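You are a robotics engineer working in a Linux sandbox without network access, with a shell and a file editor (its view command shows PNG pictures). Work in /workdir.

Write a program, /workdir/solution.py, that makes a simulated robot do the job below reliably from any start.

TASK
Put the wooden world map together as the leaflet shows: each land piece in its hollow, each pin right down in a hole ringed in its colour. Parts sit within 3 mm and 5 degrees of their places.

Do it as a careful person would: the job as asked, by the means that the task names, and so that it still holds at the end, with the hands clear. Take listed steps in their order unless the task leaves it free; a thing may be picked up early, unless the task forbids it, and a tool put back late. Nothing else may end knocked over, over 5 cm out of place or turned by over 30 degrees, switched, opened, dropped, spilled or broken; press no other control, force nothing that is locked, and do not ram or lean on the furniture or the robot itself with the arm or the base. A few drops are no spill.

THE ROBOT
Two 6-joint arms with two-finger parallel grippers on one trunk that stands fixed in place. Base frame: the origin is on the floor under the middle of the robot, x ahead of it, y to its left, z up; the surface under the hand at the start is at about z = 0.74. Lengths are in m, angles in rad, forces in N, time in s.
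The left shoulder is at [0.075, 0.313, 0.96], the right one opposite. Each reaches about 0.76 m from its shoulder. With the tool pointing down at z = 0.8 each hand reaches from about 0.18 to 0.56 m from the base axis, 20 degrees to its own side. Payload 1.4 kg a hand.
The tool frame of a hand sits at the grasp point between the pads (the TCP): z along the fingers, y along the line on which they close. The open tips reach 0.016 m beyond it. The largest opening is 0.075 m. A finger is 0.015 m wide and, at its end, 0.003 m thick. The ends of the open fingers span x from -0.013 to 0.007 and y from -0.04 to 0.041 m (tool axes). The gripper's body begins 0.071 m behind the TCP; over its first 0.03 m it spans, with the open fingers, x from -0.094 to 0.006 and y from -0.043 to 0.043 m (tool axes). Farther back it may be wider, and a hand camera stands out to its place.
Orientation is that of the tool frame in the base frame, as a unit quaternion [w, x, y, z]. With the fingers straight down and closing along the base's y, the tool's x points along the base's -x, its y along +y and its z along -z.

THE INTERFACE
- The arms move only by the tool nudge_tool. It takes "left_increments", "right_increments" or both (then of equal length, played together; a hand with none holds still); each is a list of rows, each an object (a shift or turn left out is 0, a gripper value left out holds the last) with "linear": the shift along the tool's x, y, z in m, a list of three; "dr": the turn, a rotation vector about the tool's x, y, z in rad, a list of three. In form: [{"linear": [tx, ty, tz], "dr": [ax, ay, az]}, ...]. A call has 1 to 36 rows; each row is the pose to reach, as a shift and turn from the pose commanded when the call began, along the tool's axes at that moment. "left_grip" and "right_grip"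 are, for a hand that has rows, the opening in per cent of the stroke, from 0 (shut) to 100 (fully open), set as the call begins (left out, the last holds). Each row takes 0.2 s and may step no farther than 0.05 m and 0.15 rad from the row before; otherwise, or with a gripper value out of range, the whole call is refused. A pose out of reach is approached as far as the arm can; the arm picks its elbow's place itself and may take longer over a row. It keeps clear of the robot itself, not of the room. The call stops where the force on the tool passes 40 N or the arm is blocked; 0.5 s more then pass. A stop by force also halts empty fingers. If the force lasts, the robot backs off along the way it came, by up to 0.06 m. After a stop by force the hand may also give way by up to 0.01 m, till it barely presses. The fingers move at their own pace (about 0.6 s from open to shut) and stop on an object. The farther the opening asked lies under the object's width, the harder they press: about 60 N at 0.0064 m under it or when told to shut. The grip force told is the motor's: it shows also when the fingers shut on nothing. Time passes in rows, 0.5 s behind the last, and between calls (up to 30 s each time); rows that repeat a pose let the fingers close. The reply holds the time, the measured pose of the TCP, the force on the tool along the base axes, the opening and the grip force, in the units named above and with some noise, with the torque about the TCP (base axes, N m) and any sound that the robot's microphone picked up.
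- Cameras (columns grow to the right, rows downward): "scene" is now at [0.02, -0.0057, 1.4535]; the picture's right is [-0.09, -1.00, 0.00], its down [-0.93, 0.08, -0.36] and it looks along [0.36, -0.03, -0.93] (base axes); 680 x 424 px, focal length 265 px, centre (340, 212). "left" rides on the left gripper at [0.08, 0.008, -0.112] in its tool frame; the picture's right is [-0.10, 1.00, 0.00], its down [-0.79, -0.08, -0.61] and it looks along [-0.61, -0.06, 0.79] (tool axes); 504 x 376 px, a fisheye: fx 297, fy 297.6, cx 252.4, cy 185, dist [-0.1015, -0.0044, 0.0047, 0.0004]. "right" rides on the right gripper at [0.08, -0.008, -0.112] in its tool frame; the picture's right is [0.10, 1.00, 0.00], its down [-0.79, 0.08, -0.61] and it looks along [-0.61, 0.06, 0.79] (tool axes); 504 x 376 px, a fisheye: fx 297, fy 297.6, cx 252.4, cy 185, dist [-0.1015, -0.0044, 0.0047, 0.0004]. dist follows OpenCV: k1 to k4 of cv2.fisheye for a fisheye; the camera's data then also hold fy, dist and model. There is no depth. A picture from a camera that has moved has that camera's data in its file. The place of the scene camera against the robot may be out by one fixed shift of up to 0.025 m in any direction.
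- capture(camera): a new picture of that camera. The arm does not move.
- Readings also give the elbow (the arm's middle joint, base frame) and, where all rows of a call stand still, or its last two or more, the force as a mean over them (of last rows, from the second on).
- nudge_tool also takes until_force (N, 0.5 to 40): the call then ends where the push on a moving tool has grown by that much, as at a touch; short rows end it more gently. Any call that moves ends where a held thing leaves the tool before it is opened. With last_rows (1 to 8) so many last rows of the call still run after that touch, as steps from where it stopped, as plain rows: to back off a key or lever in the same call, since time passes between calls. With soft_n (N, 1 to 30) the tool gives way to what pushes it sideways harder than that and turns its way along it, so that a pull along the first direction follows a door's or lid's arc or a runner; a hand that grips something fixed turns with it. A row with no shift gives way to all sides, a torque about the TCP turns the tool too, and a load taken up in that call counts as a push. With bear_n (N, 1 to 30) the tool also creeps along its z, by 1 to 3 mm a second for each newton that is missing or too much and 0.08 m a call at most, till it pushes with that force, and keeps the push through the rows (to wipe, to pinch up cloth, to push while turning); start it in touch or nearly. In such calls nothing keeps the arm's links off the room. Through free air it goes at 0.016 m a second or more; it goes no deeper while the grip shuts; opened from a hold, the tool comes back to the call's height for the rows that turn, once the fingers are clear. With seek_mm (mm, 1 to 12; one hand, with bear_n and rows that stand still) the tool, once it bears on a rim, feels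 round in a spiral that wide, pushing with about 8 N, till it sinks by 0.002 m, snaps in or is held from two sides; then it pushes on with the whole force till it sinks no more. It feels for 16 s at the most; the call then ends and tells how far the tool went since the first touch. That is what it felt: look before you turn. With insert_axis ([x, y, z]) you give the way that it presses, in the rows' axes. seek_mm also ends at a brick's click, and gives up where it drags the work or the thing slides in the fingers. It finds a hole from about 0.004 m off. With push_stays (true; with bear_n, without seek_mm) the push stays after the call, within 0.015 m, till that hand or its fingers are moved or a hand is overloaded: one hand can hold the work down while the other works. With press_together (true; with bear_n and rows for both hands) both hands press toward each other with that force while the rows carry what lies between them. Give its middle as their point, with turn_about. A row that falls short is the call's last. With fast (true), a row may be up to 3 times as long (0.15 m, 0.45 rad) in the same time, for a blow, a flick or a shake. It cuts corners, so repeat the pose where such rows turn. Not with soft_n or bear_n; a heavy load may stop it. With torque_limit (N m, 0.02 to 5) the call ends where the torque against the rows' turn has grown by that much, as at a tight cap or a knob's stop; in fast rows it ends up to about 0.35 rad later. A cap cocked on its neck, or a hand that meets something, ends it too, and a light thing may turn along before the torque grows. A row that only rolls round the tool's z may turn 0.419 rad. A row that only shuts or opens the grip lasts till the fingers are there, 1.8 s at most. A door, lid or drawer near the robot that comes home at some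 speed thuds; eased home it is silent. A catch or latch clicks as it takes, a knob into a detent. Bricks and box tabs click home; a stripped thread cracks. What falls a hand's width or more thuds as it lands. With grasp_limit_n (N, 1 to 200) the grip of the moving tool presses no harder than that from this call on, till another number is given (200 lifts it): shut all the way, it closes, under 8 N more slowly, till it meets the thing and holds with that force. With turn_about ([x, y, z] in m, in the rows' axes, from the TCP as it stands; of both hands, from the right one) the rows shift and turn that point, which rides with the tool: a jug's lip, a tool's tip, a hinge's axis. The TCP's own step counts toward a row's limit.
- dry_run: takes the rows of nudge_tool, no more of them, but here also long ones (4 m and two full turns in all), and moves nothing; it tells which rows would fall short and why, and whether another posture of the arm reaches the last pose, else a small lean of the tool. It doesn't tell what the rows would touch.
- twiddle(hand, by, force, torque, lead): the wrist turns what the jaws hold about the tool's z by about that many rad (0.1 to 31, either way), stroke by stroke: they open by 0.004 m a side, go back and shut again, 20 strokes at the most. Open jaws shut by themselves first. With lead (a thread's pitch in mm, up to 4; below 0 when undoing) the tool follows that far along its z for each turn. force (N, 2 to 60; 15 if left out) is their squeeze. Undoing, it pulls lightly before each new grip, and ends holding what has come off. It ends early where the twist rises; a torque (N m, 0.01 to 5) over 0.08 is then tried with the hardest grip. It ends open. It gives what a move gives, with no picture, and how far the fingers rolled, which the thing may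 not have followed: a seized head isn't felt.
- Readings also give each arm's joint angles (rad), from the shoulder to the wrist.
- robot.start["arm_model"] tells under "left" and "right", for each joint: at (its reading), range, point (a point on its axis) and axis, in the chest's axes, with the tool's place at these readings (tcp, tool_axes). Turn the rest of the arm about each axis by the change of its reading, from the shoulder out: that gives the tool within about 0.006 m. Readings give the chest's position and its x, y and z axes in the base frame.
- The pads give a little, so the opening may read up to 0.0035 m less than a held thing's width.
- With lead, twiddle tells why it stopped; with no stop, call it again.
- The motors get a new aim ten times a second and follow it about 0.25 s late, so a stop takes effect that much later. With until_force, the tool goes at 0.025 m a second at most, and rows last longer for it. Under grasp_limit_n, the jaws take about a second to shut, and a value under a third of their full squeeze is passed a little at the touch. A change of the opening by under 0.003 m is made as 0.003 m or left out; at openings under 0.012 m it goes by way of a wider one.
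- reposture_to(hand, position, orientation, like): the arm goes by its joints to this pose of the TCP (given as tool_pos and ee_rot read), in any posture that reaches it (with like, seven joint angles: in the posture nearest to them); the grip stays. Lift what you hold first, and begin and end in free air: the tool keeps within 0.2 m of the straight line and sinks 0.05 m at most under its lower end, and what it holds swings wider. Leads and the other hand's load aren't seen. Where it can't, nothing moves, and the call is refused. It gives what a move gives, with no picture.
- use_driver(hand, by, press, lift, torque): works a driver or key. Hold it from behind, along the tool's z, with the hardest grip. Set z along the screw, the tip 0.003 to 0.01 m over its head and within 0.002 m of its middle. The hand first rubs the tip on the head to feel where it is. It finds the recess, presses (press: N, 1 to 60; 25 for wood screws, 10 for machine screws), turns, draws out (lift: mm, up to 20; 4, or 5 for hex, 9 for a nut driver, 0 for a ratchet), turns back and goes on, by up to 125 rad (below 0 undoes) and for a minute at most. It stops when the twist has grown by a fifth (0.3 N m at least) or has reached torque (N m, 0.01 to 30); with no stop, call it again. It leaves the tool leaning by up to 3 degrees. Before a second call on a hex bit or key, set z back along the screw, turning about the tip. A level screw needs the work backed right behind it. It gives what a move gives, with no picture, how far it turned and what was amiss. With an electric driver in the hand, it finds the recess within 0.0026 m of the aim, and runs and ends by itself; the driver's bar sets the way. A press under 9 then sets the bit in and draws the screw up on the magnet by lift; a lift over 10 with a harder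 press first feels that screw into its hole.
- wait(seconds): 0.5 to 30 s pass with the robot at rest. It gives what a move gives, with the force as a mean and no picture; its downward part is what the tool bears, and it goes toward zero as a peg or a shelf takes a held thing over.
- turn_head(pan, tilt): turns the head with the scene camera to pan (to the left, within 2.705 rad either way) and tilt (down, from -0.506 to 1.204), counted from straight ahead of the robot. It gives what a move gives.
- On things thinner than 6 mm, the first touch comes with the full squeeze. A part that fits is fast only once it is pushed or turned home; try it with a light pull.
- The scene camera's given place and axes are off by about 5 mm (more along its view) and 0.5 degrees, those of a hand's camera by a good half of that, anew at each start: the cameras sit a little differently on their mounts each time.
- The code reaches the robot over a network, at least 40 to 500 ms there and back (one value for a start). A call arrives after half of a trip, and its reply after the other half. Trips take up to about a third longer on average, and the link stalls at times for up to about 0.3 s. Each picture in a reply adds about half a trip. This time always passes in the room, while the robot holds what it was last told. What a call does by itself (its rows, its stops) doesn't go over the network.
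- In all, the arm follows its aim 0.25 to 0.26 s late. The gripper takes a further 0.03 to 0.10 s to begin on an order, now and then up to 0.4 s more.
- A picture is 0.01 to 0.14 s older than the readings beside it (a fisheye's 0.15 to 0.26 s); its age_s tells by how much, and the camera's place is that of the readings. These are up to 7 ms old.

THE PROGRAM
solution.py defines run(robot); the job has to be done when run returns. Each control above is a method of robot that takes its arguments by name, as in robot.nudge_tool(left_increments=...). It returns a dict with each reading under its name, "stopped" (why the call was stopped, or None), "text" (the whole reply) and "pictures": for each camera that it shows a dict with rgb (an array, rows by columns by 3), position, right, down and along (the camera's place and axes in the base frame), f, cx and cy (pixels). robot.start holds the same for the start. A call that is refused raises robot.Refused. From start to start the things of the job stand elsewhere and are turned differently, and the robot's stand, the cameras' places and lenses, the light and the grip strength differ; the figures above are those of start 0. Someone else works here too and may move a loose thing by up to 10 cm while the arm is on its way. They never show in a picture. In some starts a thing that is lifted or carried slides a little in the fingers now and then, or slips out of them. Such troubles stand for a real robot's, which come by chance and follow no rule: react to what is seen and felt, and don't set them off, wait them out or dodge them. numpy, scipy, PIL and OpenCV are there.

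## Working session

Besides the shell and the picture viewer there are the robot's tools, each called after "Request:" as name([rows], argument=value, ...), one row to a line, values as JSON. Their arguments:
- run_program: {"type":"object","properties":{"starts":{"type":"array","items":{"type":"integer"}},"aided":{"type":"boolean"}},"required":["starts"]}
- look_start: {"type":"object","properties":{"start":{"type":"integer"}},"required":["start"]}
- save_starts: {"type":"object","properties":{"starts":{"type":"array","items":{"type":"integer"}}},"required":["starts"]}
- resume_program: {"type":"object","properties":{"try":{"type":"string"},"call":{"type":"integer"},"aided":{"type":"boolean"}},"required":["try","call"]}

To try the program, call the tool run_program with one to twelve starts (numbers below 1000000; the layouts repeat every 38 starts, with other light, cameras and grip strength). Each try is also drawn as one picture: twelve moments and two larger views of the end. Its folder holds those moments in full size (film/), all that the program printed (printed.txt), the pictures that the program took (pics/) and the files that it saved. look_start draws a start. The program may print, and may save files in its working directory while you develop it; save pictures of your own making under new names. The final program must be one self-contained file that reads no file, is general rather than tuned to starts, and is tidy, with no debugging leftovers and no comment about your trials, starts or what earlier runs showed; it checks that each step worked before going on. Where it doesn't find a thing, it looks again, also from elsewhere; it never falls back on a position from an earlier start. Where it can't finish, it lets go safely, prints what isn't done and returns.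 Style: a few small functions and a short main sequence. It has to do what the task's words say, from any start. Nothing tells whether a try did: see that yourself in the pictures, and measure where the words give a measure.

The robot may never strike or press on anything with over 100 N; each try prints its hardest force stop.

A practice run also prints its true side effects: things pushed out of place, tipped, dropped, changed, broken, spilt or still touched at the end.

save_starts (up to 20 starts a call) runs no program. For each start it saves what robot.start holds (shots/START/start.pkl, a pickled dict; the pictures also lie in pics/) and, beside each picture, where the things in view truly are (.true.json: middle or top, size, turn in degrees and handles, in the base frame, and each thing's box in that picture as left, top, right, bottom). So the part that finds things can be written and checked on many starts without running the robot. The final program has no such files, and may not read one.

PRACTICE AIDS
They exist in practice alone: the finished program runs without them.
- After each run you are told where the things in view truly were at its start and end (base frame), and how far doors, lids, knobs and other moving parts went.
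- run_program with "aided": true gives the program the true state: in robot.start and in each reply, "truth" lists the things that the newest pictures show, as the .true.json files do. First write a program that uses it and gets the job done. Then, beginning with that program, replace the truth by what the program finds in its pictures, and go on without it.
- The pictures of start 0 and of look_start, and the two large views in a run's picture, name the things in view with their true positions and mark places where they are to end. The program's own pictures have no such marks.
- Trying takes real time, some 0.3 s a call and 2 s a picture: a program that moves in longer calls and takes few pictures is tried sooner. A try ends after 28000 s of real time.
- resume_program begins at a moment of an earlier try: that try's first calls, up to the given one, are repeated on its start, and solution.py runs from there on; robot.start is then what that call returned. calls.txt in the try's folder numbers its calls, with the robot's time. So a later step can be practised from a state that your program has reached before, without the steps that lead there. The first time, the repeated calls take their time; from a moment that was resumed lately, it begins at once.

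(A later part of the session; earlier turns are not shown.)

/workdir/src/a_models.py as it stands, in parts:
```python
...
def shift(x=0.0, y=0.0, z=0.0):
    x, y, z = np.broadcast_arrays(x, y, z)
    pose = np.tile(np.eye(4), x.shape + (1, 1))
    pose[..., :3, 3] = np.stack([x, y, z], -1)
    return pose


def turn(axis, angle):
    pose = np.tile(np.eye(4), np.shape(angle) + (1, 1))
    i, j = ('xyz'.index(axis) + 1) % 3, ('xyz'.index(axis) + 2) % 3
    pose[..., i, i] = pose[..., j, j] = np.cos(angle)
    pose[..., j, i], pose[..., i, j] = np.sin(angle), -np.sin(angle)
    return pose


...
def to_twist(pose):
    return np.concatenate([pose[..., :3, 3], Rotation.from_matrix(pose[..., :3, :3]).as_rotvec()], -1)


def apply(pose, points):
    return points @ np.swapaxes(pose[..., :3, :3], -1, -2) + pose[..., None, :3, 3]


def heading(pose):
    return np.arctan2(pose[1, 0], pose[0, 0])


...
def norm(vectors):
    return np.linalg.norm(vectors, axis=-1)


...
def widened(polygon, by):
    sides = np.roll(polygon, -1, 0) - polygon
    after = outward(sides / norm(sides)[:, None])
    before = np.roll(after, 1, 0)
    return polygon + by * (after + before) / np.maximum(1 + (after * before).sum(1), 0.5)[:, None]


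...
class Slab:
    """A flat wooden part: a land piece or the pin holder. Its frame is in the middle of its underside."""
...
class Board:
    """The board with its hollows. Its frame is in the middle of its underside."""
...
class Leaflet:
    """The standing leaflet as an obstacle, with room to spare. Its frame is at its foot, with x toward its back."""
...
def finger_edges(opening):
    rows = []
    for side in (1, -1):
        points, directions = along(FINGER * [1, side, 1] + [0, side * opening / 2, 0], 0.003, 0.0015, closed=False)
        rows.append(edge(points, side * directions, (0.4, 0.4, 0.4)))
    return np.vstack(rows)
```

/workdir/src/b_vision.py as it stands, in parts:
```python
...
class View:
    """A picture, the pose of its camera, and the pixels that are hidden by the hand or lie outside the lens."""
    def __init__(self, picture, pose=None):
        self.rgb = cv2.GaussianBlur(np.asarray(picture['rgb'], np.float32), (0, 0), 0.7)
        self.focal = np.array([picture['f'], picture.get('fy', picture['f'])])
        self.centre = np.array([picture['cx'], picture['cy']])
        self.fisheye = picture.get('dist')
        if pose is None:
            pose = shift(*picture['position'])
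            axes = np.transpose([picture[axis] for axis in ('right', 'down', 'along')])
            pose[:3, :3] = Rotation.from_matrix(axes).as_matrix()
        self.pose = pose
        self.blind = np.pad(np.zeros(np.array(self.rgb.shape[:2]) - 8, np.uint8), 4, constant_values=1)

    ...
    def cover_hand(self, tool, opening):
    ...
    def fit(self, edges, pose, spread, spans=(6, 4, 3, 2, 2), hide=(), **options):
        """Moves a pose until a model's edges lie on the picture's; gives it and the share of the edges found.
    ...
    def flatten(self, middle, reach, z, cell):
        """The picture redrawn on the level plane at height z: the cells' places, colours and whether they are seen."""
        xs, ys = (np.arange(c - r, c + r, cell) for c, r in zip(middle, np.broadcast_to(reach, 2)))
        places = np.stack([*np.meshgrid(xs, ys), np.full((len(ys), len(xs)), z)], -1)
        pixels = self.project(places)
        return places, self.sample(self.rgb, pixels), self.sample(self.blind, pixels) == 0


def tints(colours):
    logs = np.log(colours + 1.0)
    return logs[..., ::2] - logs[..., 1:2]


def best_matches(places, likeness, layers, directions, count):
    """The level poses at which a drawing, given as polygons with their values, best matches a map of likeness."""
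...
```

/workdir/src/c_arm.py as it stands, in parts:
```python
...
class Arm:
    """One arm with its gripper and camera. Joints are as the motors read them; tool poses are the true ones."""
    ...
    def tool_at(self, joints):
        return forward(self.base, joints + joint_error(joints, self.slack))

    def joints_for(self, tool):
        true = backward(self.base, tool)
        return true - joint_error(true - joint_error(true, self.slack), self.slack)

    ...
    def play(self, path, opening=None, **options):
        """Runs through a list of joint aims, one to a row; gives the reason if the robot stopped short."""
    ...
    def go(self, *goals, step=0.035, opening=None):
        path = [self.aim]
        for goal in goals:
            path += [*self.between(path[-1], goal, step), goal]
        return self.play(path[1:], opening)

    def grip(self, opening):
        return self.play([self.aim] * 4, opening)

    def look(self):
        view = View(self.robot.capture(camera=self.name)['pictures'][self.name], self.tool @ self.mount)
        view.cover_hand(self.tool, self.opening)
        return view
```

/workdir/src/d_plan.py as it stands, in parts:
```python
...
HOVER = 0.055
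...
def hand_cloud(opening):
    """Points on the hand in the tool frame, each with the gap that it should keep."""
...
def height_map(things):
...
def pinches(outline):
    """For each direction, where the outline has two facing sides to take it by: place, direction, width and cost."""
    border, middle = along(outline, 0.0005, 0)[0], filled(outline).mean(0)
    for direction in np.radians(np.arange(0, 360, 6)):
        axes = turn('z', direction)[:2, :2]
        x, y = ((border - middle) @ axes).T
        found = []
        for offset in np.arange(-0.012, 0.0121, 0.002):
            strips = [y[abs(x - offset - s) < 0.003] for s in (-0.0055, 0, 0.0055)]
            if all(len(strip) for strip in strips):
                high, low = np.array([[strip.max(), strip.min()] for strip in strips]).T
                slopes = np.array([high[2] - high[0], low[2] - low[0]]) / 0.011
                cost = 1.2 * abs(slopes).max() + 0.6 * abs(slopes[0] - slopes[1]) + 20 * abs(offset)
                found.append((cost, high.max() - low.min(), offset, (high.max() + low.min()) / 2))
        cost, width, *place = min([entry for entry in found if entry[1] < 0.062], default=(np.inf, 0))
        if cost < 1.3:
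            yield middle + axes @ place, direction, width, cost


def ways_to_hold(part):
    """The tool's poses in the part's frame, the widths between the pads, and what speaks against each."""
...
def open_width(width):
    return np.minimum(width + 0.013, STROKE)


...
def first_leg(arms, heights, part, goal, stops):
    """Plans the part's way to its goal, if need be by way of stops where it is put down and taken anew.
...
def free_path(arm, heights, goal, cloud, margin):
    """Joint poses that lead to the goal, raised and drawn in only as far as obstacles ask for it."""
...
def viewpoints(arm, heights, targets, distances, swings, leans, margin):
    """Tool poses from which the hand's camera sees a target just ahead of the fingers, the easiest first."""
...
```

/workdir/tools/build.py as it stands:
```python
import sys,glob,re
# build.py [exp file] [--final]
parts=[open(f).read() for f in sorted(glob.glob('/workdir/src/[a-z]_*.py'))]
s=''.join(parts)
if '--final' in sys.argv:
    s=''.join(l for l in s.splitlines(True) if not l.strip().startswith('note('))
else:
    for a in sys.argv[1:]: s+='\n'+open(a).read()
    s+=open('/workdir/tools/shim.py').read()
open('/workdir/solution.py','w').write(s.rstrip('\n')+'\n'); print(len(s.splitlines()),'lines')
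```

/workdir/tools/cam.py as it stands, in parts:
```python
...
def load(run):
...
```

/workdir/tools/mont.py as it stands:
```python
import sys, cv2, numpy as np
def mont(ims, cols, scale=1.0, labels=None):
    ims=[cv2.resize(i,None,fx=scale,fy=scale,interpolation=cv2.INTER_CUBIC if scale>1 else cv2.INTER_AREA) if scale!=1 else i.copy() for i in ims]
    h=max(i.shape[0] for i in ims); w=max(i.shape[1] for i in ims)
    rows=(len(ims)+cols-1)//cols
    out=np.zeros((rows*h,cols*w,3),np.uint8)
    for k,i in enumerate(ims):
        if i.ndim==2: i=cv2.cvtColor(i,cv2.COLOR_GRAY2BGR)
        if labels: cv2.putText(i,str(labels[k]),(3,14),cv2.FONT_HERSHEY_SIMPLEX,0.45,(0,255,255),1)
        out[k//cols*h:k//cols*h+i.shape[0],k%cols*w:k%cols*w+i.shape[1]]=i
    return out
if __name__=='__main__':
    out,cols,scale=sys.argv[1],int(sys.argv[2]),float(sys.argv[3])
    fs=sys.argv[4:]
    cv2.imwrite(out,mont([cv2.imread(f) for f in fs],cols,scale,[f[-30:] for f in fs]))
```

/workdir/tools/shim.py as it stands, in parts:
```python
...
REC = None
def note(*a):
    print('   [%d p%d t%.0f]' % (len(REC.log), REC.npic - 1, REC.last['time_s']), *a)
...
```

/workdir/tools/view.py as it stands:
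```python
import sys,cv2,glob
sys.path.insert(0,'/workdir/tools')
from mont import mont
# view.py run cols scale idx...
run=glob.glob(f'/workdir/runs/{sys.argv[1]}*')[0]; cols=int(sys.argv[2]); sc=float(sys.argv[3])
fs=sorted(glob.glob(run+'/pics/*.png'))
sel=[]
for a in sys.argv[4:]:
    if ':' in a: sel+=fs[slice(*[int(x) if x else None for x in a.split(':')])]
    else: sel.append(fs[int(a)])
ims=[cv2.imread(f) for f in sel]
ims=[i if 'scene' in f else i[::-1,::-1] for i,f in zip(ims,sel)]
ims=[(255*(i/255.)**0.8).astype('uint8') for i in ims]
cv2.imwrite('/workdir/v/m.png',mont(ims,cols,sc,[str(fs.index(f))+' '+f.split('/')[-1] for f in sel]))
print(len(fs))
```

View /workdir/v/m.png

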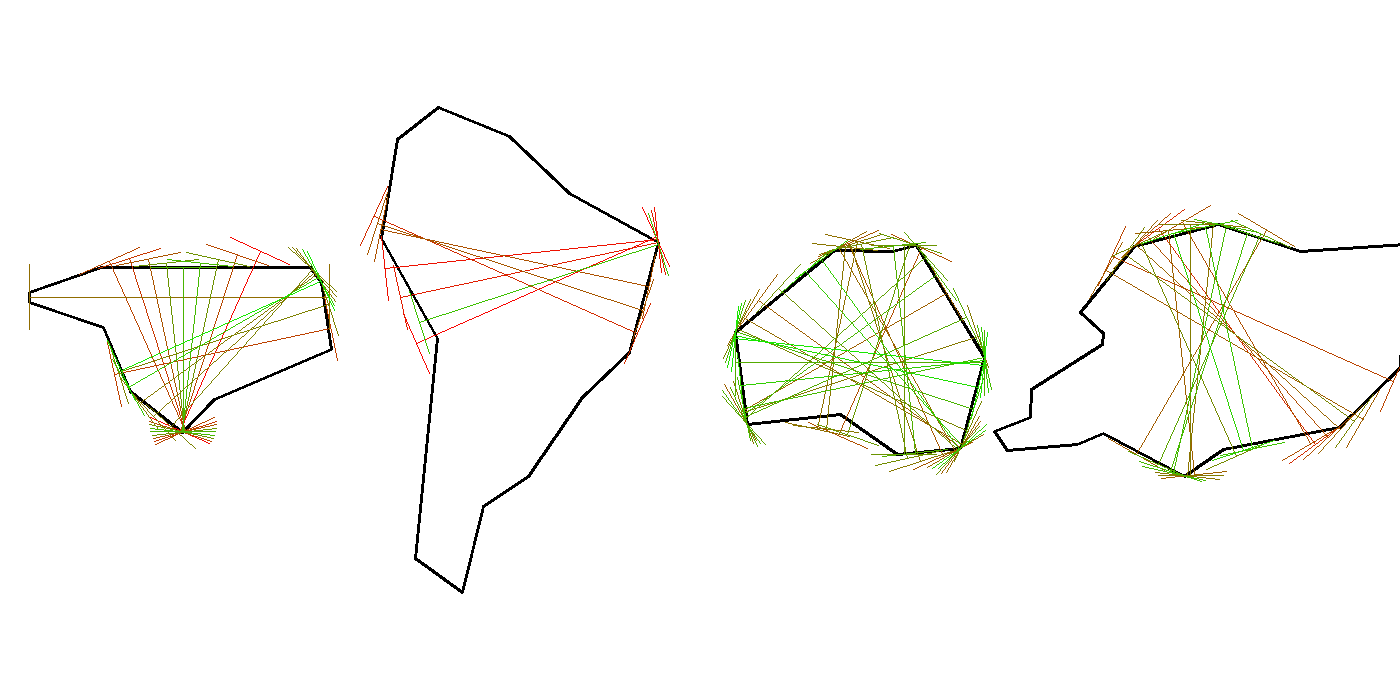

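```bash
cd /workdir && python - <<'E'
s=open('src/d_plan.py').read()
s=s.replace('''                cost = 1.2 * abs(slopes).max() + 0.6 * abs(slopes[0] - slopes[1]) + 20 * abs(offset)
''','''                cost = abs(slopes).max() + 0.5 * abs(slopes[0] - slopes[1]) + 15 * abs(offset)
                cost += 50 * (np.ptp(high) + np.ptp(low))
''')
s=s.replace("np.arange(-0.012, 0.0121, 0.002)","np.arange(-0.016, 0.0161, 0.002)").replace("if cost < 1.3:","if cost < 1.4:")
open('src/d_plan.py','w').write(s)
s=open('src/c_arm.py').read()
s=s.replace('''    def grip(self, opening):''','''    def reach(self, tool, within=np.inf, tries=4, step=0.015):
        """Moves straight to a pose and corrects for the soft joints until the readings are near enough."""
        goal = self.joints_for(tool)
        stopped = self.go(goal, step=step)
        for _ in range(tries):
            if stopped or norm((self.tool[:3, 3] - tool[:3, 3]) * [1, 1, 0.7]) < within:
                break
            stopped = self.play([goal + np.clip(self.aim - goal + 0.6 * (goal - self.joints), -0.015, 0.015)] * 2)
        return stopped

    def grip(self, opening):''')
open('src/c_arm.py','w').write(s)
E
cat > src/e_job.py <<'E'

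# ---------------------------------------------------------------- the workplace

class Setback(Exception):
    """A step didn't work; the part has to be looked for and taken up anew."""


class Workplace:
    """The two arms, and what is known of the things on the table."""

    def __init__(self, robot):
        self.robot = robot
        self.arms = [Arm(robot, 'left', 1), Arm(robot, 'right', -1)]
        self.pieces = [Slab(name, **drawing) for name, drawing in PIECES.items()]
        self.board, self.holder, self.leaflet = Board(self.pieces), Slab('pin holder', **HOLDER), Leaflet()
        self.pins, self.busy = [], list(self.arms)
        for piece in self.pieces:
            piece.holds = ways_to_hold(piece)

    def things(self, but=None):
        things = [self.board, self.leaflet, self.holder, *self.pieces, *self.pins]
        return [thing for thing in things if thing.pose is not None and thing is not but]

    def travel(self, arm, goal, opening=None, load=None, margin=0.012):
        """Takes an arm to a pose clear of everything, with the other arm out of the way."""
        self.park(but=arm)
        self.busy = [arm]
        points, gaps = hand_cloud(max(arm.opening, opening or 0))
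        if load is not None:
            extra = apply(inv(arm.tool) @ load.pose, load.cloud[::5])
            points, gaps = np.vstack([points, extra]), np.append(gaps, np.zeros(len(extra)))
        corners = free_path(arm, height_map(self.things(but=load)), goal, (points, gaps), margin)
        if corners is None:
            raise Setback('no free way for the %s arm' % arm.name)
        if arm.go(*corners, step=0.035 if load is None else 0.025, opening=opening):
            raise Setback('the %s arm was stopped on its way' % arm.name)

    def park(self, but=None):
        for arm in [arm for arm in self.busy if arm is not but]:
            self.busy.remove(arm)
            others, self.busy = self.busy, []
            self.travel(arm, arm.tool_at(np.array([1.7 * arm.side, -0.15, 1.9, 1.3, 0, 0])), margin=0.04)
            self.busy = others

    # ------------------------------------------------------------ finding things

    def overview(self, pan=0.0):
        """A picture from the head with both arms out of the way."""
        self.park()
        self.robot.turn_head(pan=pan, tilt=1.1)
        view = View(self.robot.capture(camera='scene')['pictures']['scene'])
        view.grey = view.table_grey()
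        if self.board.pose is not None:
            seen = self.find_board(view, self.board.pose, 0.05, 0.02)
            if seen is not None:
                view.pose = self.board.pose @ inv(seen) @ view.pose
        return view

    def find_board(self, view, near, reach, tilt, directions=None):
        places, colours, seen = view.flatten(near[:2, 3], reach + np.array([0.16, 0.26]), TABLE + BOARD_TOP, 0.003)
        warmth = (colours[..., 0] - colours[..., 2]) / (colours.sum(-1) + 20)
        likeness = seen * np.clip((-0.07 - warmth) / 0.05, -1, 1)
        layers = [(widened(self.board.outline, 0.02), -1), (self.board.outline, 0.5)]
        layers += [(hollow, -1) for hollow in self.board.hollows.values()]
        if directions is None:
            directions = heading(near) + np.radians(np.arange(-9, 10, 3))
        best = 0.6, None
        for _, pose in best_matches(places, likeness, layers, directions, 2):
            pose, share = view.fit(self.board.edges, pose @ shift(z=-BOARD_TOP), [0.03] * 3 + [tilt, tilt, 0.1],
                                   (16, 12, 8, 6, 4, 3, 2, 2) if view.fisheye is not None else (5, 4, 3, 2, 2))
            best = max(best, (share, pose), key=lambda entry: entry[0])
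        note('board share %.2f' % best[0])
        return best[1]

    def calibrate(self):
        """Looks at the board from many postures, to learn its place and how far each arm is off its readings."""
        sightings = []
        for arm in self.arms:
            targets = apply(self.board.pose, np.array([[east, 0, BOARD_TOP] for east in (-0.13, 0, 0.13)]))
            poses = viewpoints(arm, height_map(self.things()), targets, (0.3, 0.23), (0, -0.7, 0.7, -1.4, 1.4),
                               (0.1, -0.15, 0.5), 0.045)
            joints, pictures, visited = arm.joints_for(poses), [], [0]
            while len(visited) < 8:
                visited.append(norm((joints[:, None] - joints[visited]) * [1.5, 1.5, 1.5, 1.5, 1.5, 0.6]).min(1).argmax())
            for k in visited[:1] + sorted(visited[1:], key=lambda k: joints[k, 5]):
                self.travel(arm, poses[k], STROKE, margin=0.04)
                view = arm.look()
                pictures.append(view.rgb)
                seen = self.find_board(view, self.board.pose, 0.07, 0.08)
                if seen is not None:
                    sightings.append((arm, arm.joints, inv(view.pose) @ seen))
                    self.explain(sightings)
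            arm.find_mount(np.mean(pictures, 0))
        return self.explain(sightings)

    def explain(self, sightings):
        """Fits the board's place and the arms' slack to the sightings; gives how much is left unexplained."""
        spread = np.tile([0.05] * 6 + [0.015] * 4, 2)
        start = np.concatenate([self.board.pose[:2, 3], [heading(self.board.pose)], *(arm.slack for arm in self.arms)])
        groups = [(arm, *map(np.array, zip(*(sighting[1:] for sighting in sightings if sighting[0] is arm))))
                  for arm in self.arms if any(sighting[0] is arm for sighting in sightings)]

        def misses(values):
            self.board.pose = shift(*values[:2], TABLE) @ turn('z', values[2])
            self.arms[0].slack, self.arms[1].slack = np.split(values[3:], 2)
            ahead = shift(0, -0.05, 0.2)
            off = [to_twist(inv(ahead) @ seen @ inv(self.board.pose) @ arm.tool_at(joints) @ arm.mount @ ahead)
                   for arm, joints, seen in groups]
            return np.append(np.vstack(off) / ([0.001] * 3 + [0.005] * 3), values[3:] / spread)

        left = misses(least_squares(misses, start, loss='soft_l1', x_scale=0.01).x)
        return np.sqrt(np.mean(left[:-len(spread)] ** 2))

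E
python - <<'E'
s=open('/workdir/src/c_arm.py').read()
s=s.replace('''        view.cover_hand(self.tool, self.opening)
        return view
''','''        view.cover_hand(self.tool, self.opening)
        view.grey = self.grey
        return view

    def find_mount(self, rgb):
        """Learns from the fingers' outlines in a picture where the camera truly sits on the hand."""
        view = View(dict(self.robot.start['pictures'][self.name], rgb=rgb), self.mount)
        tool, share = view.fit(lambda eye: finger_edges(self.opening), np.eye(4), [0.01] * 3 + [0.004] * 3, (12, 8, 5, 3, 2))
        note('mount', self.name, share, to_twist(tool) * 1000)
        if share > 0.7:
            self.mount = inv(tool) @ self.mount
''')
open('/workdir/src/c_arm.py','w').write(s)
s=open('/workdir/src/b_vision.py').read()
s=s.replace('''        self.pose = pose
''','''        self.pose, self.grey = pose, None
''')
s=s.replace('''

def tints(colours):''','''
    def table_grey(self):
        _, colours, seen = self.flatten((0.45, 0), (0.2, 0.6), TABLE, 0.01)
        return np.median(colours[seen & (np.ptp(colours, axis=-1) < 0.3 * colours.mean(-1))], 0)


def tints(colours):''')
s=s.replace("logs = np.log(colours + 1.0)","logs = np.log(colours + 0.02)")
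open('/workdir/src/b_vision.py','w').write(s)
E
cat > tools/exp1.py <<'E'
NAMES={'Greenland':'greenland piece','South America':'south america piece','North America':'north america piece','Australia':'australia piece','Europe':'europe piece','Africa':'africa piece','Asia':'asia piece'}
def tr(name):
    for t in REC.truth:
        if t['name']==NAMES.get(name,name): return t
def tpose(t): return shift(t['centre'][0],t['centre'][1],t['foot_top_z'][0])@turn('z',np.radians(t['yaw']))
def tw(a,b): return to_twist(inv(a)@b)*1000
def setup(robot):
    w=Workplace(robot)
    v=w.overview()
    w.board.pose=w.find_board(v,shift(0.4,0,0),0.3,0.01,np.radians(np.arange(0,360,4)))
    w.board.pose=shift(*w.board.pose[:2,3],TABLE)@turn('z',heading(w.board.pose))
    note('board vs truth',tw(tpose(tr('map board')),w.board.pose))
    for p in w.pieces: p.pose=tpose(tr(p.name))
    note([t['name'] for t in REC.truth])
    w.truth0=REC.truth; B=tpose(tr('map board'))
    r=w.calibrate()
    note('calib',r,[np.degrees(a.slack) for a in w.arms],tw(B,w.board.pose))
    return w
LOOSE=[.004,.004,.002,.006,.006,.05]
def pick(w,part,goal):
    arm,tool,width,stop=first_leg(w.arms,height_map(w.things(but=part)),part,goal,lambda:[])
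    hold=inv(part.pose)@tool
    w.travel(arm,shift(z=HOVER)@tool,open_width(width))
    for up,spans in ((0.02,(10,8,6,4,3,2,2)),(0,(4,3,2,2))):
        v=arm.look(); p,s=v.fit(part.edges,part.pose,LOOSE,spans); note('see',part.name,s,tw(part.pose,p),'z',p[2,3]); part.pose=p
        arm.reach(shift(z=up)@p@hold,0.0015)
    note('at',tw(p@hold,arm.tool))
    arm.grip(0); note('width',width,arm.opening)
    v=arm.look(); p,s=v.fit(part.edges,part.pose,[.003,.003,.002,.02,.02,.1],(8,6,4,3,2,2)); note('closed',s,tw(part.pose,p)); inhand=inv(arm.tool)@p
    arm.reach(shift(z=0.035)@arm.tool)
    v=arm.look(); p,s=v.fit(part.edges,arm.tool@inhand,[.003,.003,.003,.03,.03,.05]); note('lifted',s,tw(arm.tool@inhand,p),arm.opening); part.pose=p
    return arm,inv(arm.tool)@p
def measure(w,arm,part,inhand):
    v=arm.look()
    p,s=v.fit(part.edges,arm.tool@inhand,[.002,.002,.002,.02,.02,.02],(4,3,2,2),foot=False); part.pose=p
    b,sb=v.fit(w.board.edges,w.board.pose,[.003]*3+[.01]*3,hide=[part]); 
    note('inhand %.2f'%s,tw(arm.tool@inhand,p),'board %.2f'%sb,tw(w.board.pose,b),'=> OFF',tw(b@part.hollow,p),'F',REC.last[arm.name+'_ft_force'])
    return inv(arm.tool)@p,b
def run(robot):
    w=setup(robot); B0=w.board.pose
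    for k,part in enumerate(w.pieces):
        w.board.pose=B0
        goal=w.board.pose@part.hollow
        arm,inhand=pick(w,part,goal)
        w.travel(arm,shift(z=0.024)@goal@inv(inhand),load=part)
        inhand,w.board.pose=measure(w,arm,part,inhand)
        for i in range(2):
            arm.reach(w.board.pose@shift(z=0.007)@part.hollow@inv(inhand),0.0006)
            inhand,w.board.pose=measure(w,arm,part,inhand)
        goal=w.board.pose@part.hollow
        n=24
        P=[goal@shift(0.002*np.cos(i*1.05),0.002*np.sin(i*1.05),0.007-0.012*min(i/18,1))@turn('z',0.008*np.sin(i*0.7))@inv(inhand) for i in range(n)]+[goal@shift(z=-0.005)@inv(inhand)]*2
        arm.play(arm.joints_for(np.array(P)))
        note('read',tw(goal,arm.tool@inhand))
        inhand,w.board.pose=measure(w,arm,part,inhand)
        arm.play([arm.joints]*2); t=arm.tool
        arm.grip(arm.opening+0.012); arm.reach(shift(z=0.05)@t)
        v=arm.look(); p,s=v.fit(part.edges,goal,[.003]*3+[.05]*3,foot=False); part.pose=p
        b,sb=v.fit(w.board.edges,w.board.pose,[.003]*3+[.01]*3,hide=[part])
        note('RESULT',part.name,'%.2f %.2f'%(s,sb),tw(b@part.hollow,p),tr(part.name))
        part.seat=inv(b)@p
    w.overview()
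E
python tools/build.py tools/exp1.py
```

```text
923 lines
```

Request:
run_program(starts=[0], aided=true)

```text
start 0: the program ran to its end; ended at 227 s after 128 calls; force stops 0; side effects: none; picture: runs/009_start0/film.png
truly, at the start (base frame, m): map board middle [0.381, -0.069, 0.749], turned -86.0 degrees; north america piece middle [0.271, 0.289, 0.756], turned -88.0 degrees; south america piece middle [0.314, 0.43, 0.747], turned 88.0 degrees; greenland piece middle [0.434, 0.226, 0.747], turned 136.0 degrees; africa piece middle [0.442, -0.41, 0.756], turned -102.0 degrees; europe piece middle [0.541, -0.574, 0.747], turned 114.0 degrees; asia piece middle [0.283, -0.436, 0.756], turned -84.0 degrees; australia piece middle [0.673, -0.391, 0.747], turned 46.0 degrees; blue map pin middle [0.515, 0.307, 0.761], turned -56.0 degrees; green map pin middle [0.535, 0.277, 0.761], turned -56.0 degrees; blue map pin middle [0.545, 0.327, 0.761], turned -56.0 degrees; green map pin middle [0.565, 0.298, 0.761], turned -56.0 degrees; map leaflet middle [0.642, -0.064, 0.873], turned -85.0 degrees
truly, at the end (base frame, m): map board middle [0.381, -0.069, 0.749], turned -86.0 degrees; north america piece middle [0.411, 0.071, 0.77], turned -86.0 degrees; south america piece middle [0.326, 0.002, 0.765], turned -85.0 degrees; greenland piece middle [0.46, -0.004, 0.761], turned -86.0 degrees; africa piece middle [0.442, -0.41, 0.756], turned -102.0 degrees; europe piece middle [0.541, -0.574, 0.747], turned 114.0 degrees; asia piece middle [0.283, -0.436, 0.756], turned -84.0 degrees; australia piece middle [0.673, -0.391, 0.747], turned 46.0 degrees; blue map pin middle [0.515, 0.307, 0.761], turned -56.0 degrees; green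 map pin middle [0.535, 0.277, 0.761], turned -56.0 degrees; red map pin middle [0.556, 0.248, 0.761], turned -56.0 degrees; yellow map pin middle [0.576, 0.218, 0.761], turned -56.0 degrees; blue map pin middle [0.545, 0.327, 0.761], turned -56.0 degrees; green map pin middle [0.565, 0.298, 0.761], turned -56.0 degrees; red map pin middle [0.585, 0.268, 0.761], turned -56.0 degrees; yellow map pin middle [0.606, 0.238, 0.761], turned -56.0 degrees
.1]
   [92 p35 t180] read [ 1.15  0.68  3.19  5.81 -8.25  3.38]
   [93 p36 t180] inhand 1.00 [-0.03  0.05  0.12 -1.45  2.98 -2.09] board 0.95 [-0.27  0.71 -0.06 -0.89 -1.68  0.48] => OFF [ 1.39  0.04  3.45  5.26 -3.59  0.8 ] F [-1.0, -0.5, 3.0]
   [97 p37 t185] RESULT South America 1.00 0.98 [  1.39  -0.51   1.84 -53.47 -75.02  19.43] {'name': 'south america piece', 'centre': [0.326, 0.002, 0.765], 'size': [0.055, 0.096, 0.014], 'yaw': -85.0, 'tilt': 5, 'foot_top_z': [0.753, 0.776]}
   [97 p37 t185] plan North America left stop 0 cost 0.06 lean 0.00
   [100 p38 t192] see North America 0.9823008849557522 [ -2.52   7.32  -1.41   0.59   5.82 -10.68] z 0.7385923678944248
   [103 p39 t195] see North America 0.9908814589665653 [-0.06 -0.04 -0.04 -3.53  1.61 -0.26] z 0.738557596083356
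   [104 p39 t196] at [ 0.49 -0.17 -1.38  3.35 -4.79 -0.07]
   [105 p39 t198] width 0.014 0.0136
   [106 p40 t198] closed 0.9781931464174455 [-0.02 -0.03 -0.56 -0.33 -2.53  0.56]
   [108 p41 t200] lifted 0.909375 [ 0.01 -0.04  0.03 -3.98 -0.49 -1.96] 0.0136
   [110 p42 t204] inhand 0.93 [-0.15 -0.27  0.46 -1.05  2.62  2.4 ] board 0.99 [-0.41 -1.97 -1.99 -2.5   3.5  -1.77] => OFF [ 0.    2.28 26.75  8.11 -3.73 -1.65] F [-1.1, 0.0, -1.4]
   [116 p43 t210] inhand 0.98 [ 0.04  0.04  0.02  1.93 -2.15  0.45] board 0.98 [ 0.38 -0.51 -0.04 -0.64  1.5   0.58] => OFF [-1.43 -0.35  5.8  -5.89  3.19 -0.23] F [-1.2, 1.9, -0.3]
   [122 p44 t216] inhand 0.98 [-0.03 -0.01  0.02 -0.52  0.77  0.11] board 0.97 [-0.18  0.02  0.34  2.41 -1.24 -1.4 ] => OFF [-0.4  -1.5   5.49 -3.12  2.25 -2.55] F [-1.0, -1.0, -0.5]
   [123 p44 t222] read [-1.18  0.81 -1.58  6.1  -3.11  1.85]
   [124 p45 t222] inhand 1.00 [ 0.14 -0.12  0.08 -4.97 -4.29  1.06] board 0.98 [-0.88  1.7  -0.59 -0.29 -0.19  4.34] => OFF [ 0.01 -0.42 -0.87  1.41 -7.22 -1.45] F [-3.1, 1.9, 1.4]
   [128 p46 t226] RESULT North America 1.00 0.98 [ 0.03 -0.52 -0.59 -3.59 -1.81  0.5 ] {'name': 'north america piece', 'centre': [0.411, 0.071, 0.77], 'size': [0.131, 0.09, 0.032], 'yaw': -86.0, 'tilt': 0, 'foot_top_z': [0.754, 0.786]}
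Traceback (most recent call last):
  File "solution.py", line 921, in run
    try: _run(REC)
         ~~~~^^^^^
  File "solution.py", line 875, in run
    arm,inhand=pick(w,part,goal)
               ~~~~^^^^^^^^^^^^^
  File "solution.py", line 852, in pick
    arm,tool,width,stop=first_leg(w.arms,height_map(w.things(but=part)),part,goal,lambda:[])
    ^^^^^^^^^^^^^^^^^^^
TypeError: cannot unpack non-iterable NoneType object
```

```bash
cd /workdir && cut -c1-260 runs/009_start0/printed.txt | head -70; python tools/view.py 009 5 0.75 20:47
```

```text
   [4 p3 t12] board share 1.00
   [4 p3 t12] board vs truth [-18.18 -14.5    0.     0.     0.    -5.53]
   [4 p3 t12] ['map board', 'north america piece', 'south america piece', 'greenland piece', 'africa piece', 'europe piece', 'asia piece', 'australia piece', 'blue map pin', 'green map pin', 'blue map pin', 'green map pin']
   [7 p4 t23] board share 0.99
   [9 p5 t28] board share 0.97
   [11 p6 t31] board share 0.95
   [13 p7 t34] board share 0.93
   [15 p8 t38] board share 0.98
   [17 p9 t41] board share 0.98
   [19 p10 t45] board share 0.89
   [21 p11 t48] board share 0.94
   [21 p11 t48] mount left 1.0 [-0.28 -4.39  5.1   2.23 -0.26  1.13]
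   [25 p12 t65] board share 1.00
   [27 p13 t71] board share 0.99
   [29 p14 t75] board share 0.99
   [31 p15 t79] board share 0.94
   [33 p16 t83] board share 0.96
   [35 p17 t87] board share 1.00
   [37 p18 t90] board share 0.92
   [39 p19 t94] board share 0.93
   [39 p19 t94] mount right 0.9875 [-5.36 -2.    5.8   1.11 -4.1  -1.17]
   [39 p19 t94] calib 0.795682738342794 [array([-0.61,  0.17, -0.73, -1.14,  2.61,  3.38,  0.34, -0.13,  0.13, -0.75]), array([ 0.1 , -1.18, -0.11, -1.78, -0.63,  1.68,  0.83,  0.25,  0.67,  0.32])] [ 2.06  7.22  0.    0.    0.   -6.97]
   [39 p19 t94] plan Greenland left stop 0 cost 0.82 lean 0.00
   [43 p20 t109] see Greenland 1.0 [-6.69 -6.12 -4.23 -8.25  1.   -6.26] z 0.7357744097566996
   [45 p21 t111] see Greenland 1.0 [-0.05  0.77 -0.14 -4.5   2.07 -1.38] z 0.7356282479599117
   [47 p21 t113] at [-0.36 -0.2  -1.03  1.29  1.22  0.84]
   [48 p21 t115] width 0.043907604312464946 0.0429
   [49 p22 t115] closed 0.9245283018867925 [ -0.85  -1.14  -0.57 -11.52   0.61  -2.72]
   [51 p23 t117] lifted 0.7570093457943925 [-0.32 -0.23 -0.46 -8.48 16.52 -7.16] 0.0429
   [54 p24 t125] inhand 0.72 [ 0.26  0.66  0.55 41.79 -7.33 -1.95] board 0.87 [-0.36  0.53 -0.8  -2.11  0.29 -4.15] => OFF [-0.44 -0.86 26.38 45.2  -7.78  7.9 ] F [-0.5, 1.1, -0.4]
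   [59 p25 t130] inhand 0.96 [-0.08  0.77  0.74 10.72 -0.59  2.9 ] board 0.80 [-0.87  0.31 -0.24  0.2  -1.94  2.79] => OFF [ 1.16  0.5   8.16  5.24 -1.89 -5.54] F [-0.5, 0.4, 0.1]
   [62 p26 t133] inhand 1.00 [-0.05 -0.03  0.07 -4.68  4.97 -0.86] board 0.81 [ 0.01  0.69  0.26 -0.51 -0.97  2.53] => OFF [ 0.51 -0.65  6.55 -5.21  4.82 -0.87] F [0.5, 0.2, 0.8]
   [63 p26 t139] read [ 0.73 -0.13 -1.31  2.63 -3.77 -0.46]
   [64 p27 t139] inhand 1.00 [-0.23  0.32  0.62 -1.28  7.39 -5.25] board 0.79 [ 0.31 -0.23 -0.22 -0.79 -0.22  0.07] => OFF [ 0.2   0.42 -0.39  2.15  3.84 -5.77] F [0.1, -0.1, 0.3]
   [68 p28 t143] RESULT Greenland 1.00 0.89 [-0.36  0.89 -0.36 30.27 35.81 -8.28] {'name': 'greenland piece', 'centre': [0.46, -0.004, 0.761], 'size': [0.06, 0.033, 0.014], 'yaw': -86.0, 'tilt': 0, 'foot_top_z': [0.754, 0.768]}
   [68 p28 t143] plan South America left stop 0 cost 0.80 lean 0.00
   [71 p29 t150] see South America 0.9891304347826086 [ 3.91 -5.7  -2.11  3.55 -5.95  1.04] z 0.7378881268842018
   [73 p30 t152] see South America 1.0 [ 0.2  -0.48 -0.25  0.21 -0.82 -1.32] z 0.7376367809354489
   [74 p30 t154] at [-0.51 -0.45 -0.51 -0.15 -1.53 -1.55]
   [75 p30 t155] width 0.050376480453928216 0.0487
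   [76 p31 t155] closed 1.0 [-0.16 -0.25  0.14 -5.63  3.44 -9.57]
   [78 p32 t157] lifted 0.831081081081081 [ 0.11  0.05 -0.14  7.53 -7.46  2.14] 0.0487
   [81 p33 t165] inhand 0.95 [-0.14  0.09  0.13  5.59  8.11  1.7 ] board 0.97 [ 2.02  0.02  0.29 -2.69 -1.07 -2.7 ] => OFF [-3.01  0.27 23.71  5.52  4.23 11.83] F [-0.5, 0.5, -0.6]
   [87 p34 t170] inhand 1.00 [ 0.05  0.24  0.18  3.32 -5.63  0.39] board 0.94 [ 0.36 -0.11 -0.15 -0.89  0.51  0.37] => OFF [  0.22  -0.72   5.29   6.38 -10.2    1.7 ] F [0.3, -0.7, -0.4]
   [91 p35 t174] inhand 1.00 [-0.09 -0.01  0.03 -0.96  2.93 -0.69] board 0.94 [-0.13  0.01 -0.3  -0.47  1.03 -0.06] => OFF [ 0.62  0.08  6.75  5.16 -0.34  0.93] F [0.1, 0.4, -0.1]
   [92 p35 t180] read [ 1.15  0.68  3.19  5.81 -8.25  3.38]
   [93 p36 t180] inhand 1.00 [-0.03  0.05  0.12 -1.45  2.98 -2.09] board 0.95 [-0.27  0.71 -0.06 -0.89 -1.68  0.48] => OFF [ 1.39  0.04  3.45  5.26 -3.59  0.8 ] F [-1.0, -0.5, 3.0]
   [97 p37 t185] RESULT South America 1.00 0.98 [  1.39  -0.51   1.84 -53.47 -75.02  19.43] {'name': 'south america piece', 'centre': [0.326, 0.002, 0.765], 'size': [0.055, 0.096, 0.014], 'yaw': -85.0, 'tilt': 5, 'foot_top_z': [0.753, 0.776]}
   [97 p37 t185] plan North America left stop 0 cost 0.06 lean 0.00
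   [100 p38 t192] see North America 0.9823008849557522 [ -2.52   7.32  -1.41   0.59   5.82 -10.68] z 0.7385923678944248
   [103 p39 t195] see North America 0.9908814589665653 [-0.06 -0.04 -0.04 -3.53  1.61 -0.26] z 0.738557596083356
   [104 p39 t196] at [ 0.49 -0.17 -1.38  3.35 -4.79 -0.07]
   [105 p39 t198] width 0.014 0.0136
   [106 p40 t198] closed 0.9781931464174455 [-0.02 -0.03 -0.56 -0.33 -2.53  0.56]
   [108 p41 t200] lifted 0.909375 [ 0.01 -0.04  0.03 -3.98 -0.49 -1.96] 0.0136
   [110 p42 t204] inhand 0.93 [-0.15 -0.27  0.46 -1.05  2.62  2.4 ] board 0.99 [-0.41 -1.97 -1.99 -2.5   3.5  -1.77] => OFF [ 0.    2.28 26.75  8.11 -3.73 -1.65] F [-1.1, 0.0, -1.4]
   [116 p43 t210] inhand 0.98 [ 0.04  0.04  0.02  1.93 -2.15  0.45] board 0.98 [ 0.38 -0.51 -0.04 -0.64  1.5   0.58] => OFF [-1.43 -0.35  5.8  -5.89  3.19 -0.23] F [-1.2, 1.9, -0.3]
   [122 p44 t216] inhand 0.98 [-0.03 -0.01  0.02 -0.52  0.77  0.11] board 0.97 [-0.18  0.02  0.34  2.41 -1.24 -1.4 ] => OFF [-0.4  -1.5   5.49 -3.12  2.25 -2.55] F [-1.0, -1.0, -0.5]
   [123 p44 t222] read [-1.18  0.81 -1.58  6.1  -3.11  1.85]
   [124 p45 t222] inhand 1.00 [ 0.14 -0.12  0.08 -4.97 -4.29  1.06] board 0.98 [-0.88  1.7  -0.59 -0.29 -0.19  4.34] => OFF [ 0.01 -0.42 -0.87  1.41 -7.22 -1.45] F [-3.1, 1.9, 1.4]
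   [128 p46 t226] RESULT North America 1.00 0.98 [ 0.03 -0.52 -0.59 -3.59 -1.81  0.5 ] {'name': 'north america piece', 'centre': [0.411, 0.071, 0.77], 'size': [0.131, 0.09, 0.032], 'yaw': -86.0, 'tilt': 0, 'foot_top_z': [0.754, 0.786]}
Traceback (most recent call last):
  File "solution.py", line 921, in run
    try: _run(REC)
         ~~~~^^^^^
  File "solution.py", line 875, in run
    arm,inhand=pick(w,part,goal)
               ~~~~^^^^^^^^^^^^^
  File "solution.py", line 852, in pick
    arm,tool,width,stop=first_leg(w.arms,height_map(w.things(but=part)),part,goal,lambda:[])
47
```

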